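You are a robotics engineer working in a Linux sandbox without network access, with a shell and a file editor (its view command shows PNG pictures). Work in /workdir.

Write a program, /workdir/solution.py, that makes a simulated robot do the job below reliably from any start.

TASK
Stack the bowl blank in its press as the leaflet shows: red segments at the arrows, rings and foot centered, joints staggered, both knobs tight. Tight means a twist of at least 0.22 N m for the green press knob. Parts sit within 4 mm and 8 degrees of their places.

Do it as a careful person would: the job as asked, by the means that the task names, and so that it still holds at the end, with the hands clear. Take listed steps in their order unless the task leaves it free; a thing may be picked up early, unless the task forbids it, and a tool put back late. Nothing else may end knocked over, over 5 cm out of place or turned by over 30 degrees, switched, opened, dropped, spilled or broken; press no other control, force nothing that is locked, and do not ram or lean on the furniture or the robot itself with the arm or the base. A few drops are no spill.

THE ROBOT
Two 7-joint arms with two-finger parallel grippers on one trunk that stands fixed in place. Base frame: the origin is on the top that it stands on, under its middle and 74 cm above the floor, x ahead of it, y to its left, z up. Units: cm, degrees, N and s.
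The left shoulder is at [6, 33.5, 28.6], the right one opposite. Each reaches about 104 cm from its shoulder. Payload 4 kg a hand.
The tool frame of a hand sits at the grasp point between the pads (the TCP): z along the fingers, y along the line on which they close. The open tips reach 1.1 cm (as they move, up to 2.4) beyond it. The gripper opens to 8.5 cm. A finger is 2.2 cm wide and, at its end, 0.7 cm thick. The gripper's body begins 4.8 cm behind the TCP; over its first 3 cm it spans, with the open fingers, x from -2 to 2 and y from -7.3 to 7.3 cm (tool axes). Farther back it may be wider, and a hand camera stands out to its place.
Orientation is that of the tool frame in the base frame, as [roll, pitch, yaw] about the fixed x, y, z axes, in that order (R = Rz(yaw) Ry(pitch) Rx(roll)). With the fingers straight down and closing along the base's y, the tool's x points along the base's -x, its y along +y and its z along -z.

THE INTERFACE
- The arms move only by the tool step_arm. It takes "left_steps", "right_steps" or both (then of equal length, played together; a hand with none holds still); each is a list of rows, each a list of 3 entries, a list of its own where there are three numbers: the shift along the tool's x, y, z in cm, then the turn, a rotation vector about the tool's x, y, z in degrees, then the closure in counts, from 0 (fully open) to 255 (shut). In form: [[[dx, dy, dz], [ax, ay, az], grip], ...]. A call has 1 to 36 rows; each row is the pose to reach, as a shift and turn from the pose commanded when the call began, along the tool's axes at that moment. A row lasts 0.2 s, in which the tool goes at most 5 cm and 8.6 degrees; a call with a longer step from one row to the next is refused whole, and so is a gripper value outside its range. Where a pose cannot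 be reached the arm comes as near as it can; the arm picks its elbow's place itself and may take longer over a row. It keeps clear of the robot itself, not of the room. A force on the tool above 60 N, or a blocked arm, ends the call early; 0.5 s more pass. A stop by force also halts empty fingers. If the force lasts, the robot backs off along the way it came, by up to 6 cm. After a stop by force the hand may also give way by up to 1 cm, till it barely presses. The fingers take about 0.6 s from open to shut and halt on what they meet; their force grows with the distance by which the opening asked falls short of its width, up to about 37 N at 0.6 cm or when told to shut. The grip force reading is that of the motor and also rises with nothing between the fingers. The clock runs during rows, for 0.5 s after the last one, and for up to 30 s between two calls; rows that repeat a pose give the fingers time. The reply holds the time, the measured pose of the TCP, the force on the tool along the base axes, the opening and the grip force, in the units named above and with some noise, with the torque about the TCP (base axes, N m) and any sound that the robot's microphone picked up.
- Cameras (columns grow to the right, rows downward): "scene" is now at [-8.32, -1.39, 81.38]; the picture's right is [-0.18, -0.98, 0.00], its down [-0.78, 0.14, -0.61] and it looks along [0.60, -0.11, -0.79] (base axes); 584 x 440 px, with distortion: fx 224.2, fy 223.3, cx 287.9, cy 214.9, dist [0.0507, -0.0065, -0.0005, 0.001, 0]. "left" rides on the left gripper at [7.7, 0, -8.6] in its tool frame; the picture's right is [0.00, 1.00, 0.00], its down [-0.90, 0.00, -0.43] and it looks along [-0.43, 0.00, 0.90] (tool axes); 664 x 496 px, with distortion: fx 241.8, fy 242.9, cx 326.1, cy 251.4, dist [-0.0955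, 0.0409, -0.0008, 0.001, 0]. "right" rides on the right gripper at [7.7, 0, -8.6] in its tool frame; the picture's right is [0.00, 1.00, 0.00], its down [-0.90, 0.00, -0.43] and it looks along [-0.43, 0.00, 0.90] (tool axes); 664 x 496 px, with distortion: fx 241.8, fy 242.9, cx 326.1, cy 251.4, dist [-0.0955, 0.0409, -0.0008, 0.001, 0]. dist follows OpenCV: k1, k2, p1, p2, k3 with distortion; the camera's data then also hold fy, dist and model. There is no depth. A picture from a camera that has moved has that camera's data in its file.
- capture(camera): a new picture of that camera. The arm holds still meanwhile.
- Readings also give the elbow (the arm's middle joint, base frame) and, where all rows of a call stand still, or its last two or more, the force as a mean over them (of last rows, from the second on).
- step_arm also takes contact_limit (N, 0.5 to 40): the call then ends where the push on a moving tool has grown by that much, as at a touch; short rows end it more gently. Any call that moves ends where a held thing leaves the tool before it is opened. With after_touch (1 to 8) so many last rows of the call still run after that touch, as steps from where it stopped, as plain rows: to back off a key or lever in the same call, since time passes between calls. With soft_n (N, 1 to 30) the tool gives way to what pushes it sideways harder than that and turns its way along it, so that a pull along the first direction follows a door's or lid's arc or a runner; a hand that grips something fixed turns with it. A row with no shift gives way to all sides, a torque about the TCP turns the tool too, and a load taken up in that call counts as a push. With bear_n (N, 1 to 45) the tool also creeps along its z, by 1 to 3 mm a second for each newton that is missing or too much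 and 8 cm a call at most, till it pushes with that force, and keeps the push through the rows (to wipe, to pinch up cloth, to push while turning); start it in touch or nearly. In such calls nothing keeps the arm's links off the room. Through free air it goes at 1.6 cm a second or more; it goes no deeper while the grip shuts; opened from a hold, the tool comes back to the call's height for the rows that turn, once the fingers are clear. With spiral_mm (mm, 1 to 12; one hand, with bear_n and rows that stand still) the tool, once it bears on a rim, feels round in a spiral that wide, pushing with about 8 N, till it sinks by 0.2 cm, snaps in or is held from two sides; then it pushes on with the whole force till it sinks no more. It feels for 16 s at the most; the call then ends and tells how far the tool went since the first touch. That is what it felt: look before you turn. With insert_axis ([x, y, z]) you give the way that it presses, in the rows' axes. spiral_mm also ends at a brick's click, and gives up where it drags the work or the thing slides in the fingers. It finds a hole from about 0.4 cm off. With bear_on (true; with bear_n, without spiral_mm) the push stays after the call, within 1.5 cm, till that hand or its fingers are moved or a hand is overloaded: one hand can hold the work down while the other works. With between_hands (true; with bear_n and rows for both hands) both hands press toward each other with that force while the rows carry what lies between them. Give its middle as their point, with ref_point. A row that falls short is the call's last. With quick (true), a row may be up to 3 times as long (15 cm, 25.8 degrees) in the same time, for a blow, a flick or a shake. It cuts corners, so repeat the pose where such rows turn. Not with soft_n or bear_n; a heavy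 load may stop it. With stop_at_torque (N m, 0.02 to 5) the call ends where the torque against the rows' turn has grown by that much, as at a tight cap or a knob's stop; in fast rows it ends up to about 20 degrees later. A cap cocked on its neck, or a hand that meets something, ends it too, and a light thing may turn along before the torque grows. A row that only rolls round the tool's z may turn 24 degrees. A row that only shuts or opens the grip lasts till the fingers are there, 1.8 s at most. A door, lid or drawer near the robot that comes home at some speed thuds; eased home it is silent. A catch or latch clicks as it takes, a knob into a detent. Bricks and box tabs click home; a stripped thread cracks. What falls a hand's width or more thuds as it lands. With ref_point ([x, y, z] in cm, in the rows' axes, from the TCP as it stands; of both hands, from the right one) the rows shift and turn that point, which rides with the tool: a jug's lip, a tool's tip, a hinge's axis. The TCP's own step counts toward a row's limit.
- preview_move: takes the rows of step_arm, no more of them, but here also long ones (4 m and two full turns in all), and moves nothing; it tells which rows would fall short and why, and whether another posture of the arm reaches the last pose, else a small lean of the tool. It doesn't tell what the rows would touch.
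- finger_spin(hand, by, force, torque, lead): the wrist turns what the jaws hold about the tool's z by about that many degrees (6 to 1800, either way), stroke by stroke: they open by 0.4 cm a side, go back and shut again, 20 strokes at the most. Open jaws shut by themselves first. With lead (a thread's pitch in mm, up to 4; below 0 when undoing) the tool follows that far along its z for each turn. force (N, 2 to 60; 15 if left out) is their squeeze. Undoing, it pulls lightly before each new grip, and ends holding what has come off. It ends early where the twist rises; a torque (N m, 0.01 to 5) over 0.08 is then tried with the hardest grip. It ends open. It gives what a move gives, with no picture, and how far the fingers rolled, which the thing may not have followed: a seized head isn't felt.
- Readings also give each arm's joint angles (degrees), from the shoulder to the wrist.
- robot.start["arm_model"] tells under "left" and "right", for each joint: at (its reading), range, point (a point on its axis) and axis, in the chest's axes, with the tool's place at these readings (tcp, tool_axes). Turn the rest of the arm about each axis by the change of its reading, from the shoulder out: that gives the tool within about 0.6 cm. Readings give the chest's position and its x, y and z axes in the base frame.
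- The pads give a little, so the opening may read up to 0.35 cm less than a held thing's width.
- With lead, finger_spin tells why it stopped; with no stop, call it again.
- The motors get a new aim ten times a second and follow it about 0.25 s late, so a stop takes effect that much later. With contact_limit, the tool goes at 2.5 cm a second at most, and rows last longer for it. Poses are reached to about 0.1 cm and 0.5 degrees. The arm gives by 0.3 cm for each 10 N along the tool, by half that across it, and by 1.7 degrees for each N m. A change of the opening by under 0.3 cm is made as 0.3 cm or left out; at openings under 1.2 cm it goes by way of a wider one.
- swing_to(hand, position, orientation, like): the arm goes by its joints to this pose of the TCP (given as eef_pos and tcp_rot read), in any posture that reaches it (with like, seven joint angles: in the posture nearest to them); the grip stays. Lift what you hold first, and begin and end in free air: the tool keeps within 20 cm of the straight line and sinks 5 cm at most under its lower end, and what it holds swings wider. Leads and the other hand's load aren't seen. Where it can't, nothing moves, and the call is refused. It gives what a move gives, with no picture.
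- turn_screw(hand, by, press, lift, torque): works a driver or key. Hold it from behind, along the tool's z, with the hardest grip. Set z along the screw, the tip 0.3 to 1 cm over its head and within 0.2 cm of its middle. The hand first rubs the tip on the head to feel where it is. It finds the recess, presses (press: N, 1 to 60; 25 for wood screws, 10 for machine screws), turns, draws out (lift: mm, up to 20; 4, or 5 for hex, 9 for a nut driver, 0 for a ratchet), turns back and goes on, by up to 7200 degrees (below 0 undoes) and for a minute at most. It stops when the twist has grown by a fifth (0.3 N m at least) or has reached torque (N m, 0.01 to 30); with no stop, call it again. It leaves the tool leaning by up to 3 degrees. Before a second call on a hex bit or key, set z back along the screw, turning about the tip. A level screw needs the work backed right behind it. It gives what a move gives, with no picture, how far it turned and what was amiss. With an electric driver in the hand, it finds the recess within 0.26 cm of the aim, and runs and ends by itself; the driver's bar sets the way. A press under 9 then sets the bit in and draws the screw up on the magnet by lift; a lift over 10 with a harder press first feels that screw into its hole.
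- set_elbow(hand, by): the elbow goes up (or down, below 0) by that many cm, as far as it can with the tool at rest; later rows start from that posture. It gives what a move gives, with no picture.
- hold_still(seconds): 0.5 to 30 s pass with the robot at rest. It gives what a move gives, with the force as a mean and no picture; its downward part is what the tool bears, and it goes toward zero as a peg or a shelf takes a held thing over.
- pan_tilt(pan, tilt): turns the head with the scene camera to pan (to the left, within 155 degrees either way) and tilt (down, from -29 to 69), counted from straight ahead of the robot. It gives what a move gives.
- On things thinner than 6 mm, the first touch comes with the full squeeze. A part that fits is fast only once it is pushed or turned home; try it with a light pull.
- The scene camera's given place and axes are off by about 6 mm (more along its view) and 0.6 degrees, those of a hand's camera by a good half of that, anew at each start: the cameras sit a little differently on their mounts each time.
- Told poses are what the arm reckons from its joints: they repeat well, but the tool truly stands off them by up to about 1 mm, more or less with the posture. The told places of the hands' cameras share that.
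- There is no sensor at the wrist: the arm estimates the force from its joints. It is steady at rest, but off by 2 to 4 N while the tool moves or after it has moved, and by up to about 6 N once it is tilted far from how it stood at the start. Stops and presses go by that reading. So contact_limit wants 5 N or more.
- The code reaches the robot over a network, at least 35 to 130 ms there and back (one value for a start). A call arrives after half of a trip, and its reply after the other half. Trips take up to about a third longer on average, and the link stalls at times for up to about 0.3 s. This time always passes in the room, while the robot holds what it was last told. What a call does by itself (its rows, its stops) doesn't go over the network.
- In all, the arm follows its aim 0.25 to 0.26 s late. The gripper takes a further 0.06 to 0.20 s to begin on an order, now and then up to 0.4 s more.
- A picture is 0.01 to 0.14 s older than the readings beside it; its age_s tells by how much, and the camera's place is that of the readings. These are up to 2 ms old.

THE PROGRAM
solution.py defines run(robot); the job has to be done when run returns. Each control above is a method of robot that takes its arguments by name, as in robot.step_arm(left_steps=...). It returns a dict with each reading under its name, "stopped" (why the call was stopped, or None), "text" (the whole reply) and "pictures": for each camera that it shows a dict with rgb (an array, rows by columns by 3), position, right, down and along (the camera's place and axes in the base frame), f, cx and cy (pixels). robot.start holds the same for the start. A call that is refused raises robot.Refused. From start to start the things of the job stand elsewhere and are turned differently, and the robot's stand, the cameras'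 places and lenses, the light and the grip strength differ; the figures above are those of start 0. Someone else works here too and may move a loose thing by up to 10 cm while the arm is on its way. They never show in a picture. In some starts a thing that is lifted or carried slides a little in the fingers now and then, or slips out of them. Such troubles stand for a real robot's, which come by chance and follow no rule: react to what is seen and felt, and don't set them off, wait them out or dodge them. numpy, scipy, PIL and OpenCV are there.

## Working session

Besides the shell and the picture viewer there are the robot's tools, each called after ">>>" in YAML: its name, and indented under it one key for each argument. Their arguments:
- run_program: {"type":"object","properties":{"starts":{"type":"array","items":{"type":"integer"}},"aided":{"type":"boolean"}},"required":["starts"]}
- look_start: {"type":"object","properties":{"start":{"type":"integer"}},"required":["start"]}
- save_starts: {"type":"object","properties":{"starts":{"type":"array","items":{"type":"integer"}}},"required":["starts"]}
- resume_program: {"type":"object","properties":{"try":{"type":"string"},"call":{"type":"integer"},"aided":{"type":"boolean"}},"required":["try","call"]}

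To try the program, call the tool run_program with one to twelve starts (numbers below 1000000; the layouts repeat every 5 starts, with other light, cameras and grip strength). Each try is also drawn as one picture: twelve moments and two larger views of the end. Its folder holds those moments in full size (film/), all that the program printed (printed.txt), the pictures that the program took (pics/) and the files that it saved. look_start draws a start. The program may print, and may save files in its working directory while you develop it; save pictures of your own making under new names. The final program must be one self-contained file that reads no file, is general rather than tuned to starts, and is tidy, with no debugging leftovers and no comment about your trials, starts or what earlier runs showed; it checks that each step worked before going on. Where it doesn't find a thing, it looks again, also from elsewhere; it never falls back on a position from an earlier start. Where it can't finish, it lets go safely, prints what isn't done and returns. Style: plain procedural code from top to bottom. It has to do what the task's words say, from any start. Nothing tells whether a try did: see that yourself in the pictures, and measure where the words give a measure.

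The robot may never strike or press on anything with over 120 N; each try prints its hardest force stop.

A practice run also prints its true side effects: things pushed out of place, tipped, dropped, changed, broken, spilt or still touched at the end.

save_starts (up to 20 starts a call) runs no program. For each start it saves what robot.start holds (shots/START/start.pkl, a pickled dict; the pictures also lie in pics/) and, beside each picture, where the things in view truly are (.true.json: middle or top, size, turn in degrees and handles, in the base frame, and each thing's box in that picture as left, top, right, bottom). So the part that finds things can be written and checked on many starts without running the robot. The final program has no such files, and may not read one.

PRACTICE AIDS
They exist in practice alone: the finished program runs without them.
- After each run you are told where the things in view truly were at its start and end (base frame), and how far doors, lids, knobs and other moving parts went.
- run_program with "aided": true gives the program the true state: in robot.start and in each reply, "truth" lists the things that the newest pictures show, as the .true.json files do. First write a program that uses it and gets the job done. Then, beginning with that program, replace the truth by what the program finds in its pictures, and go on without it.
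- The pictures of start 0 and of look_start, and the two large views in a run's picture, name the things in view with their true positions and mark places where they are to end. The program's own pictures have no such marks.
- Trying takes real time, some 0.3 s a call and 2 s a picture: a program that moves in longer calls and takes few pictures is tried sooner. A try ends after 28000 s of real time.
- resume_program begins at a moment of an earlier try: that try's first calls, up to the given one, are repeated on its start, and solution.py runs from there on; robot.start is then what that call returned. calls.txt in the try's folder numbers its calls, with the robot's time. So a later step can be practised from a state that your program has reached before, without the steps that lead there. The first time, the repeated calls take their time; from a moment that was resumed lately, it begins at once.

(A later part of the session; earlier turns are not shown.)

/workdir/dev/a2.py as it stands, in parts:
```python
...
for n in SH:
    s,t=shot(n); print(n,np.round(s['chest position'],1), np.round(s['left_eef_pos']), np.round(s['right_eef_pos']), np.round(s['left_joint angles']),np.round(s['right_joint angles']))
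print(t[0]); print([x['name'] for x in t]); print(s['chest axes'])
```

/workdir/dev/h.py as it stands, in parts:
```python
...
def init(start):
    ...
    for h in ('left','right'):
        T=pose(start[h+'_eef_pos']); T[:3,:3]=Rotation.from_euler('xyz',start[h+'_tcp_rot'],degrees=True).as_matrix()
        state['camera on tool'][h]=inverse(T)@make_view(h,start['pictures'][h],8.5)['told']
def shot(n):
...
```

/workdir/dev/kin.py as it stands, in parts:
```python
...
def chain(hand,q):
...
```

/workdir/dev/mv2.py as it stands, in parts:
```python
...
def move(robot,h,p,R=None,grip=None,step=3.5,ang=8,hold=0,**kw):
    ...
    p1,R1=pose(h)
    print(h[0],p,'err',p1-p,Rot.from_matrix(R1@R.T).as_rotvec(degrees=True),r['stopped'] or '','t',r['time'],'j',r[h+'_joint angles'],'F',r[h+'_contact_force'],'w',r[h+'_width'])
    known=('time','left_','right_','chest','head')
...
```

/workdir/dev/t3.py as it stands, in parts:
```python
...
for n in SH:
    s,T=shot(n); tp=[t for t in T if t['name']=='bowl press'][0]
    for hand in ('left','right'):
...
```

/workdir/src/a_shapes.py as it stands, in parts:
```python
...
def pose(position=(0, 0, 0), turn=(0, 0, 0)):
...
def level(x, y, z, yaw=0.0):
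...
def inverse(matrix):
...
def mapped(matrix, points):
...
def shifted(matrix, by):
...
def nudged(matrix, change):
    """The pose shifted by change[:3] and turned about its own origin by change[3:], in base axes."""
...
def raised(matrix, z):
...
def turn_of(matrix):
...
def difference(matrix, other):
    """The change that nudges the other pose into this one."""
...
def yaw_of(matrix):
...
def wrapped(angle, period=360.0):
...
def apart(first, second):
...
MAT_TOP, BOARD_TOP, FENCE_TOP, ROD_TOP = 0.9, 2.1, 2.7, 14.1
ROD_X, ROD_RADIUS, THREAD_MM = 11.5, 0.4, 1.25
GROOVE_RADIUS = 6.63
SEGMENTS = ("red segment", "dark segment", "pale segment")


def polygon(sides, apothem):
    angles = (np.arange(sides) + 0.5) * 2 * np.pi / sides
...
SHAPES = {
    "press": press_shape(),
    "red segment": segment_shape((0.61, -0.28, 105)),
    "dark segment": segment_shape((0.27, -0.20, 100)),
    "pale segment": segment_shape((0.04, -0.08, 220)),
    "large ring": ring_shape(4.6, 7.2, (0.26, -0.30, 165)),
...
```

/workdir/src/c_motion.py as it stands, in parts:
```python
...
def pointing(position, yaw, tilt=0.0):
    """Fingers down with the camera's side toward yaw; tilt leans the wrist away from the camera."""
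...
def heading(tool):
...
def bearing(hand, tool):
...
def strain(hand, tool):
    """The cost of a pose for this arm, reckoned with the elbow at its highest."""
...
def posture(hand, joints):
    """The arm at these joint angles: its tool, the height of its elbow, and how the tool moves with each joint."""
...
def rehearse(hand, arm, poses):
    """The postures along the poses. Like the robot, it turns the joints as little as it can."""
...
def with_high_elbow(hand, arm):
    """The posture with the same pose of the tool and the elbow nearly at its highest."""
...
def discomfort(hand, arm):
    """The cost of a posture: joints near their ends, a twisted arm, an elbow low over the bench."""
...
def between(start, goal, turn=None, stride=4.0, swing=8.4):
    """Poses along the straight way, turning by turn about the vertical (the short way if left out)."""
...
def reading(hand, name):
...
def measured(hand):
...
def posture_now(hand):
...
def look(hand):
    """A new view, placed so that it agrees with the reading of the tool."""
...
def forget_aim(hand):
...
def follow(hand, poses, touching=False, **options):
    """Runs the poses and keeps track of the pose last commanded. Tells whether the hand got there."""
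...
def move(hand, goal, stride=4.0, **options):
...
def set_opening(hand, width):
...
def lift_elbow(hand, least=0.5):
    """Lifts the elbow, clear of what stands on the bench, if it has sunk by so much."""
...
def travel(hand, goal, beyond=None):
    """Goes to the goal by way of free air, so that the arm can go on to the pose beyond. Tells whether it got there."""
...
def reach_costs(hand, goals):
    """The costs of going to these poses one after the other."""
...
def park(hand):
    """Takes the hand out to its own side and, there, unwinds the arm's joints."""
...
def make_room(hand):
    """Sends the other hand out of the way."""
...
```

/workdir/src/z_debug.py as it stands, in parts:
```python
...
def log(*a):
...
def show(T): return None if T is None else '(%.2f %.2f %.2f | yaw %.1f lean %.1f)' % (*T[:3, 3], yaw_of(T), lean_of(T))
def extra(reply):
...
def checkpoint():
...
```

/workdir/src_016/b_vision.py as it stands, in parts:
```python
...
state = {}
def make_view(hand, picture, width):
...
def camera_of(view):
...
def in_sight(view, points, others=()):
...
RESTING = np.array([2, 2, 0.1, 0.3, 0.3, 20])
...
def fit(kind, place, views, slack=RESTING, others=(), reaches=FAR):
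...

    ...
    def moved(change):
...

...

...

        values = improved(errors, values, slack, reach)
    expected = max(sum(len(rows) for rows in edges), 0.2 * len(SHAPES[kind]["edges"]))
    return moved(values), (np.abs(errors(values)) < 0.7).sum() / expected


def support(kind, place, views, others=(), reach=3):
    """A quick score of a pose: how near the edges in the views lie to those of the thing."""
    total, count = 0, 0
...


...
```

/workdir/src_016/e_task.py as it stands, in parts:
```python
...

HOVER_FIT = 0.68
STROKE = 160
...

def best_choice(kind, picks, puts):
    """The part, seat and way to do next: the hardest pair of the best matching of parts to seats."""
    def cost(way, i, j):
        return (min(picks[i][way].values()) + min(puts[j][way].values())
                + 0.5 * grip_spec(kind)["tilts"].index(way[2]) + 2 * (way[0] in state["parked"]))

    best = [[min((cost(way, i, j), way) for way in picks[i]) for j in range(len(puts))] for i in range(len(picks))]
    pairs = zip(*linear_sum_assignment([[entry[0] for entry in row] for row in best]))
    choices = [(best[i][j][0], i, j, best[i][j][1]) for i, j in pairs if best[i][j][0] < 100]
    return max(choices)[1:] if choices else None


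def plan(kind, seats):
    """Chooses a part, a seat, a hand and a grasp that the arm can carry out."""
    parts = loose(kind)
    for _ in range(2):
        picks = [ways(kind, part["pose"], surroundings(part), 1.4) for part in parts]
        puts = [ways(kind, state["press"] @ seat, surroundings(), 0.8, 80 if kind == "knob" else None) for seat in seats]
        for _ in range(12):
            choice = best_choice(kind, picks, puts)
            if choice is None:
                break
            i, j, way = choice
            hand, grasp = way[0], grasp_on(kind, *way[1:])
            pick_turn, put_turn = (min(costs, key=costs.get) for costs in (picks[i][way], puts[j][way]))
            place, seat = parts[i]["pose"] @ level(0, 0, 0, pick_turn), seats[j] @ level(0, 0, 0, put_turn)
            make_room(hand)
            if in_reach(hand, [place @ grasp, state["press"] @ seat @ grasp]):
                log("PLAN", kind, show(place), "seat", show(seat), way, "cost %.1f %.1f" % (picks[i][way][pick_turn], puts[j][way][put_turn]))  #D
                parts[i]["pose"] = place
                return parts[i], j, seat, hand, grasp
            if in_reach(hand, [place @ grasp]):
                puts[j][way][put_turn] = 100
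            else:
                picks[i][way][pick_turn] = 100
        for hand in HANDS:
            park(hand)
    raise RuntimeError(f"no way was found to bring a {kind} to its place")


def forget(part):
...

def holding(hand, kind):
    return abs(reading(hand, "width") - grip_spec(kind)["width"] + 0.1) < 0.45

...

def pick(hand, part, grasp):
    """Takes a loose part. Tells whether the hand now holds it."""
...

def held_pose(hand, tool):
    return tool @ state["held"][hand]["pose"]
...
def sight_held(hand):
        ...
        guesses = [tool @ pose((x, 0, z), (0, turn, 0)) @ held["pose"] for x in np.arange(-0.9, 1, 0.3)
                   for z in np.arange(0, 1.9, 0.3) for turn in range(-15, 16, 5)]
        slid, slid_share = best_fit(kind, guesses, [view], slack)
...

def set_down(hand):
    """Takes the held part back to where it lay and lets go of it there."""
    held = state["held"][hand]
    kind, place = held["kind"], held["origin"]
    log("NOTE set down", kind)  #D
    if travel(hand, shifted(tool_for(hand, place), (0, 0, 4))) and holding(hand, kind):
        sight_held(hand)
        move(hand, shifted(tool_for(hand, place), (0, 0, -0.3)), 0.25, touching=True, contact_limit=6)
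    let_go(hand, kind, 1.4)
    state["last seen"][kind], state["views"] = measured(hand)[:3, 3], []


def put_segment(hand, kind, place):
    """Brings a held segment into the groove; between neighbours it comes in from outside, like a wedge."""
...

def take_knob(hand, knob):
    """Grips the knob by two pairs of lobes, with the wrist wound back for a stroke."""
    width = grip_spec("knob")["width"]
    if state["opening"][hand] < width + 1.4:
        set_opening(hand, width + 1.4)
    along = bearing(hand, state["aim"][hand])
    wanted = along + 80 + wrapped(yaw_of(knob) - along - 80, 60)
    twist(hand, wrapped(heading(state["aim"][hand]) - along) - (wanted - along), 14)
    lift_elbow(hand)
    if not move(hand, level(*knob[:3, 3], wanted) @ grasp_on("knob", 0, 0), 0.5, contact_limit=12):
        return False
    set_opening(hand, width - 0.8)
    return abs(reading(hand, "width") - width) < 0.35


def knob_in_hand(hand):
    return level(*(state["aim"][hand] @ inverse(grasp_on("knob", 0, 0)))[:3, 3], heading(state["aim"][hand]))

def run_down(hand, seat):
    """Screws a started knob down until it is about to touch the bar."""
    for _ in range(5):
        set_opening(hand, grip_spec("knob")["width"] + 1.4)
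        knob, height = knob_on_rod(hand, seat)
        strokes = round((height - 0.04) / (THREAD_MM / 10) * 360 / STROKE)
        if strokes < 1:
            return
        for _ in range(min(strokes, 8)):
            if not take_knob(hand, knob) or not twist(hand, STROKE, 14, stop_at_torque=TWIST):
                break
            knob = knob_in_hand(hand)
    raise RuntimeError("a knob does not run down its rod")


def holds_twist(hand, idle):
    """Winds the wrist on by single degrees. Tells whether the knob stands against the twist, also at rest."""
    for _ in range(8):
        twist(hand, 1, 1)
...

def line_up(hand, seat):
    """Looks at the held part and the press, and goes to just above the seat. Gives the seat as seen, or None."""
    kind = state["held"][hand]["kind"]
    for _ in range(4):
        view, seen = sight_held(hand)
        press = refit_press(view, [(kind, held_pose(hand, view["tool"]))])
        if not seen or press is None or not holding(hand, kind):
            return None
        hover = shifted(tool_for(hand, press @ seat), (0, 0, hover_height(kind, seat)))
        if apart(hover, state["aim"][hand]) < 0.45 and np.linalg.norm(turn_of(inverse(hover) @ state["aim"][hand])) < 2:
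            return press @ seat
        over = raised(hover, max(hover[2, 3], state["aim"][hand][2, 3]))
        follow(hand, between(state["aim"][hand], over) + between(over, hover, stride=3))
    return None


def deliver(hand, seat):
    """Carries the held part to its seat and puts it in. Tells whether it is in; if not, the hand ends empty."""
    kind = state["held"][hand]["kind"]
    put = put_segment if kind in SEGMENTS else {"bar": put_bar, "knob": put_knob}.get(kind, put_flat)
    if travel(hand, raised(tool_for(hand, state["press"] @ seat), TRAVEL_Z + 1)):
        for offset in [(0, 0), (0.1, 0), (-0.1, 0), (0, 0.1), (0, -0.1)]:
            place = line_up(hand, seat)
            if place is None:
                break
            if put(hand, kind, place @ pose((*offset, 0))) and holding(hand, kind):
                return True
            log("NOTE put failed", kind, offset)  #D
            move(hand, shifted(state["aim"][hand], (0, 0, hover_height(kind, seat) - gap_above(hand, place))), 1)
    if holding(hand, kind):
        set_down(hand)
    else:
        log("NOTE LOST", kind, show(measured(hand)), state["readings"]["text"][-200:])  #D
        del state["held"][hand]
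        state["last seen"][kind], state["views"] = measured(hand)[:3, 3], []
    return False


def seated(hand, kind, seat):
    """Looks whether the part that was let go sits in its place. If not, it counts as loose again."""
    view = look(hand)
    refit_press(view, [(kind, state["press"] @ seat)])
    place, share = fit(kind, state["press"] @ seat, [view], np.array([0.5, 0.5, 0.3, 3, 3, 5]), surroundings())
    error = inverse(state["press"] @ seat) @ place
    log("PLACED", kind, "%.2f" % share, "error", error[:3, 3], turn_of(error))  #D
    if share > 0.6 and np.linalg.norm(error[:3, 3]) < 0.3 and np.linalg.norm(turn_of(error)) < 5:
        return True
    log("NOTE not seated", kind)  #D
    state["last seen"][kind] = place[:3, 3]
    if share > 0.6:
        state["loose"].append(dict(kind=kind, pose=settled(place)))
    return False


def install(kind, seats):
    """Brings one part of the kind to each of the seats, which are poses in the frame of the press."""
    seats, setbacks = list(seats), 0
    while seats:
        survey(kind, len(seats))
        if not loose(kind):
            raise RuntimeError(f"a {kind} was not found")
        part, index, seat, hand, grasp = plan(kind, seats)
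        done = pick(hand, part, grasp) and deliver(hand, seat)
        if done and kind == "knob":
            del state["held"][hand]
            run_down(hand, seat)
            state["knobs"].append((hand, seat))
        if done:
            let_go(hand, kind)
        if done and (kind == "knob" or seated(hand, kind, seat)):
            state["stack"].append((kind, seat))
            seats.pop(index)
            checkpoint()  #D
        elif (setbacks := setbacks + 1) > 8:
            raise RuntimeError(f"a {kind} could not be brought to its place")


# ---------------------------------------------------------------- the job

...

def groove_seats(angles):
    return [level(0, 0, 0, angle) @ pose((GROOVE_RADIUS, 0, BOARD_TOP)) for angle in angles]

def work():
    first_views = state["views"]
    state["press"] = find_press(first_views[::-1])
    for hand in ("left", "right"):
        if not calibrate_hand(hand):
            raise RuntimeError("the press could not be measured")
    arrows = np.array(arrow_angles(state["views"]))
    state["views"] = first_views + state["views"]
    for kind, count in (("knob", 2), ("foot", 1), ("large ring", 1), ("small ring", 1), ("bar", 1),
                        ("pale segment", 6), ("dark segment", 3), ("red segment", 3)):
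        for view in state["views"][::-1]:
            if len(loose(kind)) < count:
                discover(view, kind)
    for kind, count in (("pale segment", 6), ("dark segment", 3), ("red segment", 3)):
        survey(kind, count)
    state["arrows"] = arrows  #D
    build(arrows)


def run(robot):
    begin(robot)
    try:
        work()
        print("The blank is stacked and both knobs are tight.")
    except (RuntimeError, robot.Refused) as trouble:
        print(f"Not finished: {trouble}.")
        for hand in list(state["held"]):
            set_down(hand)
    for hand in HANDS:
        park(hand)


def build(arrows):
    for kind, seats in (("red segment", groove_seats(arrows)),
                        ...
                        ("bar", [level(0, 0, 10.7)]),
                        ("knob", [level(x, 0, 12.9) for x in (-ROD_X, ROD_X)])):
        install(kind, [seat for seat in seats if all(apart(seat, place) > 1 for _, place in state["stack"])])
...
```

```bash
cd /workdir; python3 - <<'E'
p='/workdir/src/b_vision.py'; s=open(p).read()
old=s[s.index("    expected = max(sum(len(rows) for rows in edges)"):s.index("def support(")]
new='''    expected = max(sum(len(rows) for rows in edges), 0.2 * len(SHAPES[kind]["edges"]))
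    tolerance = max(0.7, 0.06 * views[0]["lens"][0] / apart(camera_of(views[0]), place))
    return moved(values), (np.abs(errors(values)) < tolerance).sum() / expected


'''
s=s.replace(old,new)
open(p,'w').write(s)
E
cat > src/d_find.py <<'E'


# ---------------------------------------------------------------- finding the things

GOOD_FIT = 0.85
FLOORS = (MAT_TOP, 0, BOARD_TOP, FENCE_TOP)


def stacked():
    return [(kind, state["press"] @ place) for kind, place in state["stack"]]


def surroundings(without=None):
    parts = [(part["kind"], part["pose"]) for part in state["loose"] if part is not without]
    return [("press", state["press"])] + stacked() + parts


def loose(kind):
    return [part for part in state["loose"] if part["kind"] == kind]


def overlapping(kind, place, other_kind, other_place):
    for (a, at), (b, bt) in (((kind, place), (other_kind, other_place)), ((other_kind, other_place), (kind, place))):
        core = np.vstack([SHAPES[a]["face"] * (1, 1, share) for share in (0.3, 0.6, 0.9)])
        points = mapped(inverse(bt) @ at, core)
        if any(((points @ planes[:, :3].T + planes[:, 3]).max(1) < 0).any() for planes in SHAPES[b]["solids"]):
            return True
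    return False


def views_over(spots, height=TRAVEL_Z + 2, turns=(0, 120, -120)):
    """New views, two from each pose: over each spot in turn, and then again with the camera on another side."""
    for turn, spot in itertools.product(turns, spots):
        options = []
        for hand, extra_turn, tilt in itertools.product(HANDS, (0, 30, -30), (20, 10, 35)):
            tool = pointing((*spot[:2], height), bearing(hand, pointing(spot, 0)) + turn + extra_turn, tilt)
            cost = strain(hand, tool) + 3 * (hand in state["parked"]) + 0.01 * abs(extra_turn) + 0.02 * abs(tilt - 20)
            options.append((cost, hand, tool))
        for cost, hand, tool in sorted(options, key=lambda option: option[0])[:4]:
            if cost > 8:
                break
            make_room(hand)
            if reach_costs(hand, [tool])[0] < RULED_OUT and travel(hand, tool):
                look(hand)
                move(hand, tool @ pose((0, 6, 0)))
                look(hand)
                yield state["views"][-2:]
                break


def spot_in(view):
    """Where the view's middle meets the bench."""
    camera = camera_of(view)
    return camera[:3, 3] + camera[:3, 2] * camera[2, 3] / max(-camera[2, 2], 0.5)


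def find_press():
    """The pose of the press, from the first views or else from new ones over the bench."""
    ahead = [np.array([45, y, 0]) for y in (0, -25, 25)]
    for views in itertools.chain([state["views"][::-1]], views_over(ahead, 36, (0, 90))):
        for view in views:
            fits = [fit("press", guess, [view], np.array([2, 2, 1, 1, 1, 20]))
                    for guess in candidates(view, "press", 0, spot_in(view), 40, 4)]
            place, share = max(fits, key=lambda f: f[1], default=(None, 0))
            if share > 0.8:
                return level(*place[:2, 3], 0, yaw_of(place))
    raise RuntimeError("the press was not found")


def calibrate_hand(hand):
    """Views the empty press from several sides to learn the camera's mount and its colour cast."""
    make_room(hand)
    for _ in range(3):
        centre, views = state["press"][:3, 3], []
        along = bearing(hand, pointing(centre, 0))
        order = np.sign(wrapped(heading(state["aim"][hand]) - along))
        for turn, tilt in ((110, 0), (40, 30), (-40, 0), (-110, 30)):
            if travel(hand, pointing((*centre[:2], TRAVEL_Z), along + order * turn, tilt)):
                views.append(look(hand))
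        press, share = calibrate(views, state["press"]) if len(views) > 2 else (None, 0)
        log("calibrated", hand, show(press), share, state["mount"][hand][:3, 3], turn_of(state["mount"][hand]))  #D
        if share > GOOD_FIT:
            red, blue, green = SHAPES["press"]["colour"]
            colours = [colour_at(view, mapped(press, SHAPES["press"]["face"])) for view in views]
            state["press"], state["tint"][hand] = press, np.nanmedian(colours, 0) - (red, blue, np.log(green + 4))
            return
        log("NOTE calibration again")  #D
        state["mount"][hand], state["views"] = np.eye(4), views
        state["press"] = find_press()
    raise RuntimeError("the press could not be measured")


def arrow_angles(views):
    """The directions of the three arrows, in the frame of the press."""
    def redness(angle):
        points = mapped(state["press"] @ level(0, 0, FENCE_TOP, angle), [(3.1, 0.3, 0), (3.1, -0.3, 0), (3.8, 0, 0)])
        colours = np.array([colour_at(view, points) for view in views])
        return np.nanmean(colours[:, 0] + 0.5 * colours[:, 1])

    scores = np.array([redness(angle) for angle in range(0, 360, 30)])
    first = int(np.argmax(scores.reshape(3, 4).min(0)))
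    log("arrows", scores, first * 30)  #D
    if not scores[first::4].min() > np.median(scores) + 0.1:
        raise RuntimeError("the arrows of the press were not seen")
    return 30 * first + np.array([0, 120, 240])


def colour_suits(kind, place, views, others=()):
    """Whether the views show the colour of this kind at the place, and not rather that of another wood."""
    colours = np.array([colour_at(view, mapped(place, SHAPES[kind]["face"]), others) for view in views])
    colours = colours[np.isfinite(colours).all(1)]
    rivals = SEGMENTS if kind in SEGMENTS else [kind]
    return (len(colours) > 0 and np.median(colour_miss(kind, colours)) < 4.5
            and min(rivals, key=lambda rival: (colour_miss(rival, colours) ** 2).sum()) == kind)


def settled(place):
    """A fitted pose set level and onto the nearest floor."""
    floor = min(FLOORS, key=lambda z: abs(z - place[2, 3]))
    return level(*place[:2, 3], floor if abs(floor - place[2, 3]) < 0.3 else place[2, 3], yaw_of(place))


def borne_out(kind, place, others):
    """How well the latest views, taken from different places, agree on a part. Gives that and its best pose."""
    outline = mapped(place, SHAPES[kind]["outline"][:, :3])
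    witnesses = [view for view in state["views"] if in_sight(view, outline, others).mean() > 0.6]
    checks = [(view, *fit(kind, place, [view], np.array([0.2, 0.2, 0.1, 0.3, 0.3, 2]), others, NEAR)) for view in witnesses]
    agreeing = [(view, at) for view, at, share in checks if share > GOOD_FIT]
    views = [view for view, _ in agreeing]
    if not any(apart(camera_of(views[0]), camera_of(view)) > 4 for view in views) or not colour_suits(kind, place, views, others):
        return 0, place
    log("   checks", kind, show(place), np.array([c[2] for c in checks]))  #D
    return np.mean([share for *_, share in checks]), min(agreeing, key=lambda a: apart(camera_of(a[0]), place))[1]


def discover(view, kind, floors=FLOORS[:1]):
    """Adds the parts of a kind that the view shows, and other views bear out, to the loose ones."""
    def free(place):
        return not any(overlapping(kind, place, *thing) for thing in surroundings())

    fixed = [("press", state["press"])] + stacked()
    guesses = [guess for floor in floors
               for guess in candidates(view, kind, floor, spot_in(view), 40, 14 if kind in SEGMENTS else 4)]
    fits = [fit(kind, guess, [view], others=fixed, reaches=NEAR) for guess in guesses if free(guess)]
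    finds = [borne_out(kind, place, fixed) for place, share in fits if share > GOOD_FIT - 0.07]
    for share, place in sorted(finds, key=lambda find: -find[0]):
        if share > GOOD_FIT and free(place):
            state["loose"].append(dict(kind=kind, pose=settled(place), balked=set()))
            log("found", kind, show(place), "%.2f" % share)  #D


def recall(kind, wanted):
    """Looks for parts of a kind in the latest views, until enough are known."""
    for view in state["views"][::-1]:
        if len(loose(kind)) < wanted:
            discover(view, kind)


def survey(kind, wanted):
    """Looks for parts of a kind until enough are known: in the latest views, then from over the places of the work."""
    recall(kind, wanted)
    near = [part["pose"][:3, 3] for part in state["loose"] if part["kind"] == kind]
    spots = []
    for spot in state["last seen"].get(kind, []) + near + [state["press"][:3, 3]] + state["origins"]:
        if all(np.linalg.norm((spot - other)[:2]) > 14 for other in spots):
            spots.append(spot)
    tour = views_over(spots)
    while len(loose(kind)) < wanted and (views := next(tour, None)):
        discover(views[0], kind, FLOORS)


def refit_press(view, held=()):
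    """Updates the pose of the press from the view. Gives the pose as this very view has it, or None."""
    def fitted(guess):
        others = [(kind, guess @ place) for kind, place in state["stack"]] + list(held)
        return fit("press", guess, [view], np.array([1, 1, 0.1, 0.3, 0.3, 5]), others)

    press, share = fitted(state["press"])
    log("press", show(press), "%.2f" % share)  #D
    if share < 0.6:
        guesses = candidates(view, "press", 0, state["press"][:3, 3], 14, 6)
        turns = [wrapped(yaw_of(guess) - yaw_of(state["press"]), 180) for guess in guesses]
        fits = [fitted(level(*guess[:3, 3], yaw_of(state["press"]) + turn)) for guess, turn in zip(guesses, turns)]
        press, share = max(fits + [(press, share)], key=lambda f: f[1])
        log("NOTE press again", show(press), "%.2f" % share)  #D
        if share < 0.6:
            return None
    state["press"] = level(*press[:2, 3], 0, yaw_of(press))
    return press
E
python3 - <<'E'
p='/workdir/src/e_task.py'; s=open(p).read()
def sub(start,end,new):
    global s
    i=s.index(start); j=s.index(end,i) if end else len(s)
    s=s[:i]+new+s[j:]
s=s.replace("HOVER_FIT = 0.68","HOVER_FIT = 0.72")
sub("def best_choice(","def holding(",'''def best_choice(kind, picks, puts):
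    """The part, seat and way to do next: the hardest pair of the best matching of parts to seats."""
    def cost(way, i, j):
        return (min(picks[i][way].values()) + min(puts[j][way].values())
                + 0.5 * grip_spec(kind)["tilts"].index(way[2]) + 2 * (way[0] in state["parked"]))

    best = [[min((cost(way, i, j), way) for way in picks[i]) for j in range(len(puts))] for i in range(len(picks))]
    pairs = zip(*linear_sum_assignment([[min(entry[0], RULED_OUT) for entry in row] for row in best]))
    choices = [(best[i][j][0], i, j, best[i][j][1]) for i, j in pairs if best[i][j][0] < RULED_OUT]
    return max(choices)[1:] if choices else None


def plan(kind, seats, play):
    """Chooses a part, a seat, a hand and a grasp that the arm can carry out, or gives None."""
    parts = loose(kind)
    picks = [ways(kind, part["pose"], surroundings(part), play) for part in parts]
    puts = [ways(kind, state["press"] @ seat, surroundings(), 0.8, 80 if kind == "knob" else None) for seat in seats]
    for part, options in zip(parts, picks):
        for way in part["balked"]:
            options[way] = {0: RULED_OUT}
    while choice := best_choice(kind, picks, puts):
        i, j, way = choice
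        hand, grasp = way[0], grasp_on(kind, *way[1:])
        pick_turn, put_turn = (min(costs, key=costs.get) for costs in (picks[i][way], puts[j][way]))
        place, seat = parts[i]["pose"] @ level(0, 0, 0, pick_turn), seats[j] @ level(0, 0, 0, put_turn)
        make_room(hand)
        to_pick, to_put = reach_costs(hand, [place @ grasp, state["press"] @ seat @ grasp])
        log("PLAN" if max(to_pick, to_put) < RULED_OUT else "  no", kind, show(place), "seat %.0f" % yaw_of(seat), way, "cost %.1f %.1f route %.1f %.1f" % (picks[i][way][pick_turn], puts[j][way][put_turn], to_pick, to_put))  #D
        if to_pick >= RULED_OUT:
            picks[i][way][pick_turn] = RULED_OUT
        elif to_put >= RULED_OUT:
            puts[j][way][put_turn] = RULED_OUT
        else:
            parts[i]["pose"] = place
            return dict(part=parts[i], index=j, seat=seat, way=way, hand=hand, grasp=grasp, play=play)
    return None


def forget(part):
    state["loose"] = [other for other in state["loose"] if other is not part]
    lost_at(part["kind"], part["pose"])


def lost_at(kind, place):
    """Notes where a search for the kind should begin; older views no longer count."""
    state["last seen"][kind], state["views"] = [place[:3, 3]], []


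''')
sub("def pick(","def held_pose(",'''def sight_loose(hand, part):
    """The pose of a loose part as seen from close by, on the floor that fits best. None if it isn't there."""
    view, kind, others = look(hand), part["kind"], surroundings(part)
    slack = RESTING * (1, 1, 0.3, 1, 1, 1)
    place, share = fit(kind, part["pose"], [view], slack, others)
    if share < 0.92:
        sight = camera_of(view)[:3, 3] - mapped(place, (0, 0, SHAPES[kind]["height"]))
        fits = [fit(kind, shifted(place, sight * (floor - place[2, 3]) / sight[2]), [view], slack, others) for floor in FLOORS]
        log("  floors %.2f" % share, np.array([f[1] for f in fits]))  #D
        place, share = max(fits + [(place, share + 0.05)], key=lambda f: f[1])
    log("pick", kind, show(place), "%.2f" % share, "moved", place[:3, 3] - part["pose"][:3, 3])  #D
    return settled(place) if share > HOVER_FIT and colour_suits(kind, place, [view], others) else None


def pick(job):
    """Takes a loose part. Tells whether the hand now holds it."""
    hand, part, grasp = job["hand"], job["part"], job["grasp"]
    kind = part["kind"]
    spec = grip_spec(kind)
    state["opening"][hand] = spec["width"] + job["play"]
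    if not travel(hand, shifted(part["pose"] @ grasp, (0, 0, spec["depth"] + 2.5)), part["pose"] @ grasp):
        part["balked"].add(job["way"])
        return False
    place = sight_loose(hand, part)
    forget(part)
    if place is None:
        log("NOTE not there", kind, show(part["pose"]))  #D
        return False
    state["origins"].append(place[:3, 3])
    move(hand, shifted(place @ grasp, (0, 0, spec["depth"] + 1)), touching=True)
    if move(hand, place @ grasp, 0.5, contact_limit=10):
        set_opening(hand, spec["width"] - 0.8)
        if holding(hand, kind):
            state["held"][hand] = dict(kind=kind, pose=inverse(grasp), origin=place, slid=False)
            return True
    log("NOTE grasp failed", kind)  #D
    let_go(hand, kind, job["play"])
    return False


''')
s=s.replace("for z in np.arange(0, 1.9, 0.3) for turn in range(-15, 16, 5)]","for z in np.arange(0, 1.9, 0.3) for turn in range(-10, 11, 5)]")
sub("def set_down(","def put_segment(",'''def set_down(hand):
    """Takes the held part back to where it lay, or else straight down, and lets go of it once it rests."""
    kind, place = state["held"][hand]["kind"], state["held"][hand]["origin"]
    log("NOTE set down", kind)  #D
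    travel(hand, shifted(tool_for(hand, place), (0, 0, 4)), tool_for(hand, place))
    if holding(hand, kind):
        sight_held(hand)
        move(hand, shifted(state["aim"][hand], (0, 0, -gap_above(hand, place) - 1.2)), 0.25, touching=True, contact_limit=6)
    let_go(hand, kind, 1.4)
    lost_at(kind, measured(hand))


''')
sub("def take_knob(","def knob_in_hand(",'''def take_knob(hand, knob):
    """Grips the knob by two pairs of lobes, with the wrist wound back for a stroke."""
    width = grip_spec("knob")["width"]
    if state["opening"][hand] < width + 1.4:
        set_opening(hand, width + 1.4)
    along = bearing(hand, state["aim"][hand])
    wanted = along + 80 + wrapped(yaw_of(knob) - along - 80, 60)
    twist(hand, wrapped(heading(state["aim"][hand]) - along) - (wanted - along), 14)
    lift_elbow(hand, 4)
    if not move(hand, level(*knob[:3, 3], wanted) @ grasp_on("knob", 0, 0), 0.5, contact_limit=12):
        return False
    set_opening(hand, width - 0.8)
    return abs(reading(hand, "width") - width) < 0.35


''')
sub("def run_down(","def holds_twist(",'''def run_down(hand, seat):
    """Screws a started knob down until it touches the bar, or is about to."""
    resisted = False
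    for _ in range(8):
        set_opening(hand, grip_spec("knob")["width"] + 1.4)
        knob, height = knob_on_rod(hand, seat)
        strokes = round(height / (THREAD_MM / 10) * 360 / STROKE)
        if strokes < 1 or resisted and height < 0.35:
            return
        for _ in range(min(strokes, 8)):
            resisted = not (take_knob(hand, knob) and twist(hand, STROKE, 14, stop_at_torque=TWIST))
            if resisted:
                break
            knob = knob_in_hand(hand)
    raise RuntimeError("a knob does not run down its rod")


''')
s=s.replace('level(x, 0, 12.9)','level(x, 0, 13.0)')
sub("def line_up(","def seated(",'''def line_up(hand, seat):
    """Looks at the held part and the press, and goes to just above the seat. Gives the seat as seen, or None."""
    kind = state["held"][hand]["kind"]
    for _ in range(4):
        view, seen = sight_held(hand)
        press = refit_press(view, [(kind, held_pose(hand, view["tool"]))])
        if not seen or press is None or not holding(hand, kind):
            return None
        hover = shifted(tool_for(hand, press @ seat), (0, 0, hover_height(kind, seat)))
        if apart(hover, state["aim"][hand]) < 0.45 and np.linalg.norm(difference(hover, state["aim"][hand])[3:]) < 2:
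            return press @ seat
        over = raised(hover, max(hover[2, 3], state["aim"][hand][2, 3]))
        poses = between(state["aim"][hand], over) + between(over, hover, stride=3)
        if max(discomfort(hand, arm) for arm in rehearse(hand, posture_now(hand), poses)) >= RULED_OUT:
            log("NOTE line up out of reach")  #D
            return None
        follow(hand, poses)
    return None


def deliver(hand, seat):
    """Carries the held part to its seat and puts it in. Tells whether it is in; if not, the hand ends empty."""
    kind = state["held"][hand]["kind"]
    put = put_segment if kind in SEGMENTS else {"bar": put_bar, "knob": put_knob}.get(kind, put_flat)
    goal = tool_for(hand, state["press"] @ seat)
    if travel(hand, raised(goal, TRAVEL_Z + 1), goal):
        for offset in [(0, 0), (-0.1, 0), (0.1, 0), (0, 0.1), (0, -0.1)]:
            place = line_up(hand, seat)
            if place is None:
                break
            if put(hand, kind, place @ pose((*offset, 0))) and holding(hand, kind):
                return True
            log("NOTE put failed", kind, offset)  #D
            move(hand, shifted(state["aim"][hand], (0, 0, hover_height(kind, seat) - gap_above(hand, place))), 1)
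    if holding(hand, kind):
        set_down(hand)
    else:
        log("NOTE LOST", kind, show(measured(hand)), extra(state["readings"]))  #D
        del state["held"][hand]
        lost_at(kind, measured(hand))
    return False


''')
sub("def seated(","def groove_seats(",'''def seated(hand, kind, seat):
    """Looks whether the part that was let go sits in its place. If not, it counts as loose again."""
    view = look(hand)
    refit_press(view, [(kind, state["press"] @ seat)])
    place, share = fit(kind, state["press"] @ seat, [view], np.array([0.5, 0.5, 0.15, 2, 2, 5]), surroundings())
    error = difference(place, state["press"] @ seat)
    log("PLACED", kind, "%.2f" % share, "error", error)  #D
    if share > 0.6 and np.linalg.norm(error[:2]) < 0.3 and abs(error[2]) < 0.4 and np.linalg.norm(error[3:]) < 5:
        return True
    log("NOTE not seated", kind)  #D
    lost_at(kind, place)
    if share > 0.6:
        state["loose"].append(dict(kind=kind, pose=settled(place), balked=set()))
    return False


def install(kind, seats):
    """Brings one part of the kind to each of the seats, which are poses in the frame of the press."""
    seats, setbacks = list(seats), 0
    while seats:
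        if setbacks > 8:
            raise RuntimeError(f"a {kind} could not be brought to its place")
        survey(kind, len(seats))
        if not loose(kind):
            raise RuntimeError(f"a {kind} was not found")
        job = plan(kind, seats, 1.4) or plan(kind, seats, 0.7)
        if job is None:
            log("NOTE no plan", kind)  #D
            for hand in HANDS:
                park(hand)
            state["loose"], state["views"], setbacks = [], [], setbacks + 3
            continue
        hand, seat = job["hand"], job["seat"]
        done = pick(job) and deliver(hand, seat)
        if done and kind == "knob":
            del state["held"][hand]
            run_down(hand, seat)
            state["knobs"].append((hand, seat))
        if done:
            let_go(hand, kind)
        if done and (kind == "knob" or seated(hand, kind, seat)):
            state["stack"].append((kind, seat))
            seats.pop(job["index"])
            checkpoint()  #D
        else:
            setbacks += 1


# ---------------------------------------------------------------- the job

def begin(robot):
    state.clear()
    state.update({"robot": robot, "readings": dict(robot.start), "chest": pose(robot.start["chest position"]),
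                  "views": [], "loose": [], "stack": [], "knobs": [], "origins": [], "parked": set()})
    state["chest"][:3, :3] = np.transpose(robot.start["chest axes"])
    for name in ("held", "aim", "aim readings", "arm", "shoulder", "camera on tool", "mount", "tint", "opening", "last seen"):
        state[name] = {}
    for hand in HANDS:
        forget_aim(hand)
        picture = robot.start["pictures"][hand]
        state["arm"][hand] = {name: np.array(value, float) for name, value in robot.start["arm_model"][hand].items()}
        state["shoulder"][hand] = mapped(state["chest"], state["arm"][hand]["point"][1])
        state["camera on tool"][hand] = inverse(measured(hand)) @ make_view(hand, picture, WIDE)["told"]
        state["mount"][hand], state["tint"][hand], state["opening"][hand] = np.eye(4), np.zeros(3), WIDE
        state["views"].append(make_view(hand, picture, WIDE))


''')
sub("def work(","def build(",'''def work():
    first_views = state["views"]
    state["press"] = find_press()
    for hand in ("left", "right"):
        calibrate_hand(hand)
    arrows = arrow_angles(state["views"][-4:])
    state["views"] = first_views + state["views"][-8:]
    for kind, count in PARTS.items():
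        recall(kind, count)
    for kind in SEGMENTS:
        survey(kind, PARTS[kind])
    state["arrows"] = arrows  #D
    build(arrows)


def run(robot):
    begin(robot)
    try:
        work()
        print("The blank is stacked and both knobs are tight.")
    except (RuntimeError, robot.Refused) as trouble:
        print(f"Not finished: {trouble}.")
        for hand in set(HANDS) - state["parked"]:
            if hand in state["held"]:
                set_down(hand)
            else:
                let_go(hand, "knob", 1.4)
    for hand in HANDS:
        park(hand)


''')
open(p,'w').write(s)
p='/workdir/src/a_shapes.py'; s=open(p).read()
s=s.replace('''SEGMENTS = ("red segment", "dark segment", "pale segment")
''','''SEGMENTS = ("red segment", "dark segment", "pale segment")
PARTS = {"knob": 2, "bar": 1, "foot": 1, "small ring": 1, "large ring": 1,
         "pale segment": 6, "dark segment": 3, "red segment": 3}
''')
open(p,'w').write(s)
E
python3 dev/build.py
```

```text
1433 lines
```

```bash
cd /workdir; python3 - <<'E'
p='/workdir/src/d_find.py'; s=open(p).read()
old=s[s.index('    near = [part["pose"][:3, 3] for part in state["loose"] if part["kind"] == kind]'):s.index('        if all(np.linalg.norm((spot - other)')]
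new='''    alike, known = ([part["pose"][:3, 3] for part in parts] for parts in (loose(kind), state["loose"]))
    spots = []
    for spot in state["last seen"].get(kind, []) + alike + [state["press"][:3, 3]] + state["origins"][::-1] + known:
'''
s=s.replace(old,new); open(p,'w').write(s)
E
cat > dev/simplan.py <<'E'
from h import *
import h, sys
n=int(sys.argv[1]); seed=int(sys.argv[2]); rng=np.random.default_rng(seed); quiet=len(sys.argv)>3
s,t=shot(n)
class R:
    class Refused(Exception): pass
    start=s
    def __init__(self): self.q={k:np.array(s[k+'_joint angles'],float) for k in HANDS}; self.worst=[]
    def rep(self,text=''):
        r=dict(stopped=None,text=text)
        for k in HANDS:
            a=posture(k,self.q[k]); r[k+'_joint angles']=self.q[k]; r[k+'_eef_pos']=a['tool'][:3,3]; r[k+'_tcp_rot']=Rotation.from_matrix(a['tool'][:3,:3]).as_euler('xyz',degrees=True); r[k+'_elbow']=np.array([0,0,a['elbow']]); r[k+'_contact_force']=np.zeros(3); r[k+'_width']=state['opening'][k]
        return r
    def step_arm(self,**kw):
        for k in HANDS:
            if k+'_steps' in kw:
                P=[state['aim'][k]@pose(r[0],r[1]) for r in kw[k+'_steps']]
                path=rehearse(k,posture(k,self.q[k]),P+[P[-1]]); self.q[k]=path[-1]['joints']
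                self.worst.append((max(discomfort(k,a) for a in path),min(a['elbow'] for a in path)))
        return self.rep()
    def set_elbow(self,hand,by): self.q[hand]=with_high_elbow(hand,posture(hand,self.q[hand]))['joints']; return self.rep()
    def preview_move(self,**kw): return dict(text='')
    def swing_to(self,hand,position,like,orientation):
        print('SWING',hand,self.q[hand].round())
        T=pose(position); T[:3,:3]=Rotation.from_euler('xyz',orientation,degrees=True).as_matrix()
        self.q[hand]=rehearse(hand,posture(hand,np.array(like,float)),[T]*6)[-1]['joints']; return self.rep()
def log(*a):
    if str(a[0])[:4] in(('NOTE',) if quiet else ('PLAN','  no','NOTE')): print(*a)
h.log=log; h.extra=lambda r:''
r=R(); begin(r); state['readings'].update(r.rep()); [forget_aim(k) for k in HANDS]
names={'large glued ring':'large ring','small glued ring':'small ring','bowl foot':'foot'}
for x in t:
    k=names.get(x['name'],x['name'])
    if k=='bowl press': state['press']=level(*x['centre'][:2],0,x['yaw'])
lg=open(glob.glob(f'/workdir/runs/016_start{ {0:4,1:1,2:2,3:3,4:4}[n%5] }/log.txt')[0]).read()
import re
for m in re.finditer(r'found ([a-z ]+) \(([-\d.]+) ([-\d.]+) [-\d.]+ \| yaw ([-\d.]+)',lg):
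    k=m[1]; P=level(float(m[2]),float(m[3]),0.9,float(m[4]))
    if len(loose(k))<PARTS[k] and abs(P[1,3]-8)>2 and not any(overlapping(k,P,*th) for th in surroundings()): state['loose'].append(dict(kind=k,pose=P,balked=set()))
if seed:
    for part in rng.choice(state['loose'],4):
        for _ in range(20):
            P=nudged(part['pose'],np.r_[rng.uniform(-7,7,2),0,0,0,rng.uniform(-180,180) if seed>100 else rng.uniform(-10,10)])
            if all(apart(P,q)>(5 if k in SEGMENTS else 9 if k!='press' else 17) for k,q in surroundings(part)) and np.hypot(P[0,3]-6,P[1,3]+33)>10.5: part['pose']=P; break
arrows=np.array([30,150,270]); t0=time.time()
for kind, seats in (("red segment", groove_seats(arrows)),("dark segment", groove_seats(arrows + 60)),("pale segment", groove_seats(np.r_[arrows + 30, arrows + 90])),("large ring", [level(0, 0, 4.3, 15)]),("small ring", [level(0, 0, 6.1)]),("foot", [level(0, 0, 7.9)]),("bar", [level(0, 0, 10.7)]),("knob", [level(x, 0, 12.9) for x in (-ROD_X, ROD_X)])):
    while seats and loose(kind):
        job=plan(kind,seats,1.4) or plan(kind,seats,0.7)
        if not job: print('NO PLAN',kind,[show(p['pose']) for p in loose(kind)]); break
        hand=job['hand']; g=job['part']['pose']@job['grasp']; travel(hand,shifted(g,(0,0,4)),g); move(hand,g); q1=r.q[hand].round()
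        state['loose']=[p for p in state['loose'] if p is not job['part']]
        g=state['press']@job['seat']@job['grasp']; travel(hand,raised(g,21),g); move(hand,g)
        if not quiet: print('      ',q1,r.q[hand].round())
        move(hand,shifted(g,(0,0,4.5)))
        state['stack'].append((kind,job['seat'])); seats.pop(job['index'])
w=np.array(r.worst); print(n,seed,'worst',w[:,0].max().round(1),'lowest elbow',w[:,1].min().round(1),'placed',len(state['stack']),'t',round(time.time()-t0))
E
cd dev; python3 simplan.py 1 0 | cut -c1-170; nproc
```

```text
  no red segment (22.77 -25.61 0.90 | yaw 135.3 lean 0.0) seat 150 ('left', 90, 30) cost 1.4 1.6 route 0.9 260.1
PLAN red segment (27.71 -11.50 0.90 | yaw 136.1 lean 0.0) seat 150 ('left', 90, 10) cost 0.1 1.7 route 0.2 0.2
       [ 49.  44. -13.  99.  -1.  36.  76.] [ 41.  33.  -2. 120. -14.  19.  47.]
PLAN red segment (32.27 -25.43 0.90 | yaw -47.2 lean 0.0) seat 30 ('left', -90, 30) cost 0.3 2.0 route 0.9 4.4
       [ 42.  61. -19.  68. -17.  51.  97.] [ 52.  35.  16. 138.  -6. -20. -16.]
PLAN red segment (22.77 -25.61 0.90 | yaw 135.3 lean 0.0) seat -90 ('left', 90, 30) cost 1.5 0.1 route 2.2 2.6
       [ 45.  56. -25.  84. -15.  36.  88.] [  67.   50.   14.   89.   25.   50. -118.]
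PLAN dark segment (18.13 -20.89 0.90 | yaw 138.3 lean 0.0) seat -30 ('left', -90, 0) cost 1.0 0.2 route 0.2 0.9
       [  77.   49.    1.   83.   -1.   48. -125.] [ 20.  46. -22.  94.  22.  45.  25.]
PLAN dark segment (32.40 -16.20 0.90 | yaw 138.2 lean 0.0) seat -150 ('left', 90, 0) cost 0.1 0.1 route 1.0 0.5
       [ 51.  52. -19.  81.  20.  51.  56.] [ 49.  42.   3.  98.  -3.  41. -27.]
PLAN dark segment (27.46 -30.30 0.90 | yaw 131.4 lean 0.0) seat 90 ('left', 90, 30) cost 0.7 0.2 route 1.9 0.5
       [ 54.  61.  -7.  64. -30.  54.  99.] [ 15.  43.  -4. 107. -30.  50. 143.]
  no pale segment (13.49 -25.61 0.90 | yaw -48.7 lean 0.0) seat -0 ('left', -90, 40) cost 5.1 5.6 route 1.6 224.1
  no pale segment (18.06 -30.27 0.90 | yaw -41.2 lean 0.0) seat 180 ('right', -90, 40) cost 7.4 2.9 route 116.9 105.3
  no pale segment (13.49 -25.61 0.90 | yaw -48.7 lean 0.0) seat 180 ('right', -90, 40) cost 9.8 2.9 route 116.6 4.4
PLAN pale segment (13.49 -25.61 0.90 | yaw -48.7 lean 0.0) seat 60 ('left', 90, 0) cost 6.4 0.1 route 1.0 1.0
       [  91.   54.   17.   74.  -17.   55. -112.] [ 21.  37. -19. 113.  21.  33. 114.]
PLAN pale segment (18.06 -30.27 0.90 | yaw -41.2 lean 0.0) seat -0 ('left', -90, 40) cost 4.0 5.6 route 1.4 7.3
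       [ 43.  61. -33.  85. -22.  27.  93.] [-17.  58. -54. 138. -28. -41.  70.]
  no pale segment (22.86 -35.01 0.90 | yaw -42.5 lean 0.0) seat 180 ('right', -90, 40) cost 2.9 2.9 route 6.4 127.9
  no pale segment (37.02 -20.84 0.90 | yaw 138.3 lean 0.0) seat 180 ('right', 90, 40) cost 2.9 2.7 route 4.2 106.7
  no pale segment (22.86 -35.01 0.90 | yaw -42.5 lean 0.0) seat 180 ('left', -90, 40) cost 1.0 61.8 route 6.7 111.6
PLAN pale segment (27.66 -20.88 0.90 | yaw -46.8 lean 0.0) seat -120 ('left', -90, 20) cost 0.2 0.2 route 2.7 0.9
       [ 40.  56. -33.  83.  10.  42.  71.] [ 29.  53. -13.  76.  -5.  64. 133.]
  no pale segment (22.86 -35.01 0.90 | yaw -42.5 lean 0.0) seat 180 ('right', -90, 40) cost 2.9 2.9 route 6.4 127.9
PLAN pale segment (22.86 -35.01 0.90 | yaw -42.5 lean 0.0) seat -60 ('left', -90, 20) cost 4.9 0.1 route 2.1 0.4
       [ 65.  62.  -8.  57. -14.  53.  72.] [ 21.  44.  -7.  96. -24.  39. 101.]
  no pale segment (37.02 -20.84 0.90 | yaw 138.3 lean 0.0) seat 180 ('right', 90, 40) cost 2.9 2.7 route 4.2 106.7
PLAN pale segment (37.02 -20.84 0.90 | yaw 138.3 lean 0.0) seat 120 ('right', -90, 0) cost 0.1 0.2 route 1.6 1.3
       [  6.  34. -21. 127.  29.  24.  -2.] [ 46.  42. -11.  98.  11.  41.   9.]
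NO PLAN pale segment ['(22.98 -16.22 0.90 | yaw -44.6 lean 0.0)']
PLAN large ring (67.87 14.56 0.90 | yaw 106.4 lean 0.0) seat 75 ('left', -90, 10) cost 0.0 0.0 route 0.9 0.9
       [ 29.  53.  27.  80. -24.  43. -14.] [ 55.  32.  14. 118.   4.  28. -74.]
PLAN small ring (56.18 25.68 0.90 | yaw 115.4 lean 0.0) seat 60 ('left', -90, 10) cost 0.0 0.0 route 0.2 0.2
       [ 17.  40.  14. 109.  -9.  24. -25.] [ 51.  30.  11. 116.   5.  29. -57.]
PLAN foot (19.91 -6.63 0.90 | yaw 3.4 lean 0.0) seat -30 ('left', 0, 10) cost 0.0 0.0 route 0.1 0.1
       [ 82.  37.   6. 114.  13.  29. -92.] [ 53.  30.  10. 107.   5.  38. -61.]
PLAN bar (72.20 29.66 0.90 | yaw -43.8 lean 0.0) seat 0 ('left', 0, 25) cost 0.1 0.1 route 0.4 0.9
       [-16.  56. -18.  79.  -9.  31.  58.] [  74.   35.   26.  102.   14.   49. -104.]
PLAN knob (7.66 -19.00 0.90 | yaw 44.3 lean 0.0) seat 0 ('left', 0, 0) cost 3.3 0.9 route 0.4 0.2
       [  95.   47.   11.   91.  -12.   44. -123.] [ 66.  29.  16.  98. -10.  54. -88.]
PLAN knob (13.06 -13.48 0.90 | yaw 45.1 lean 0.0) seat 0 ('left', 0, 0) cost 0.0 0.5 route 0.2 0.4
       [  89.   42.   11.  102.  -12.   38. -115.] [ 40.  33.  21.  92. -13.  57. -57.]
1 0 worst 106.2 lowest elbow 48.3 placed 17 t 20
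2
```

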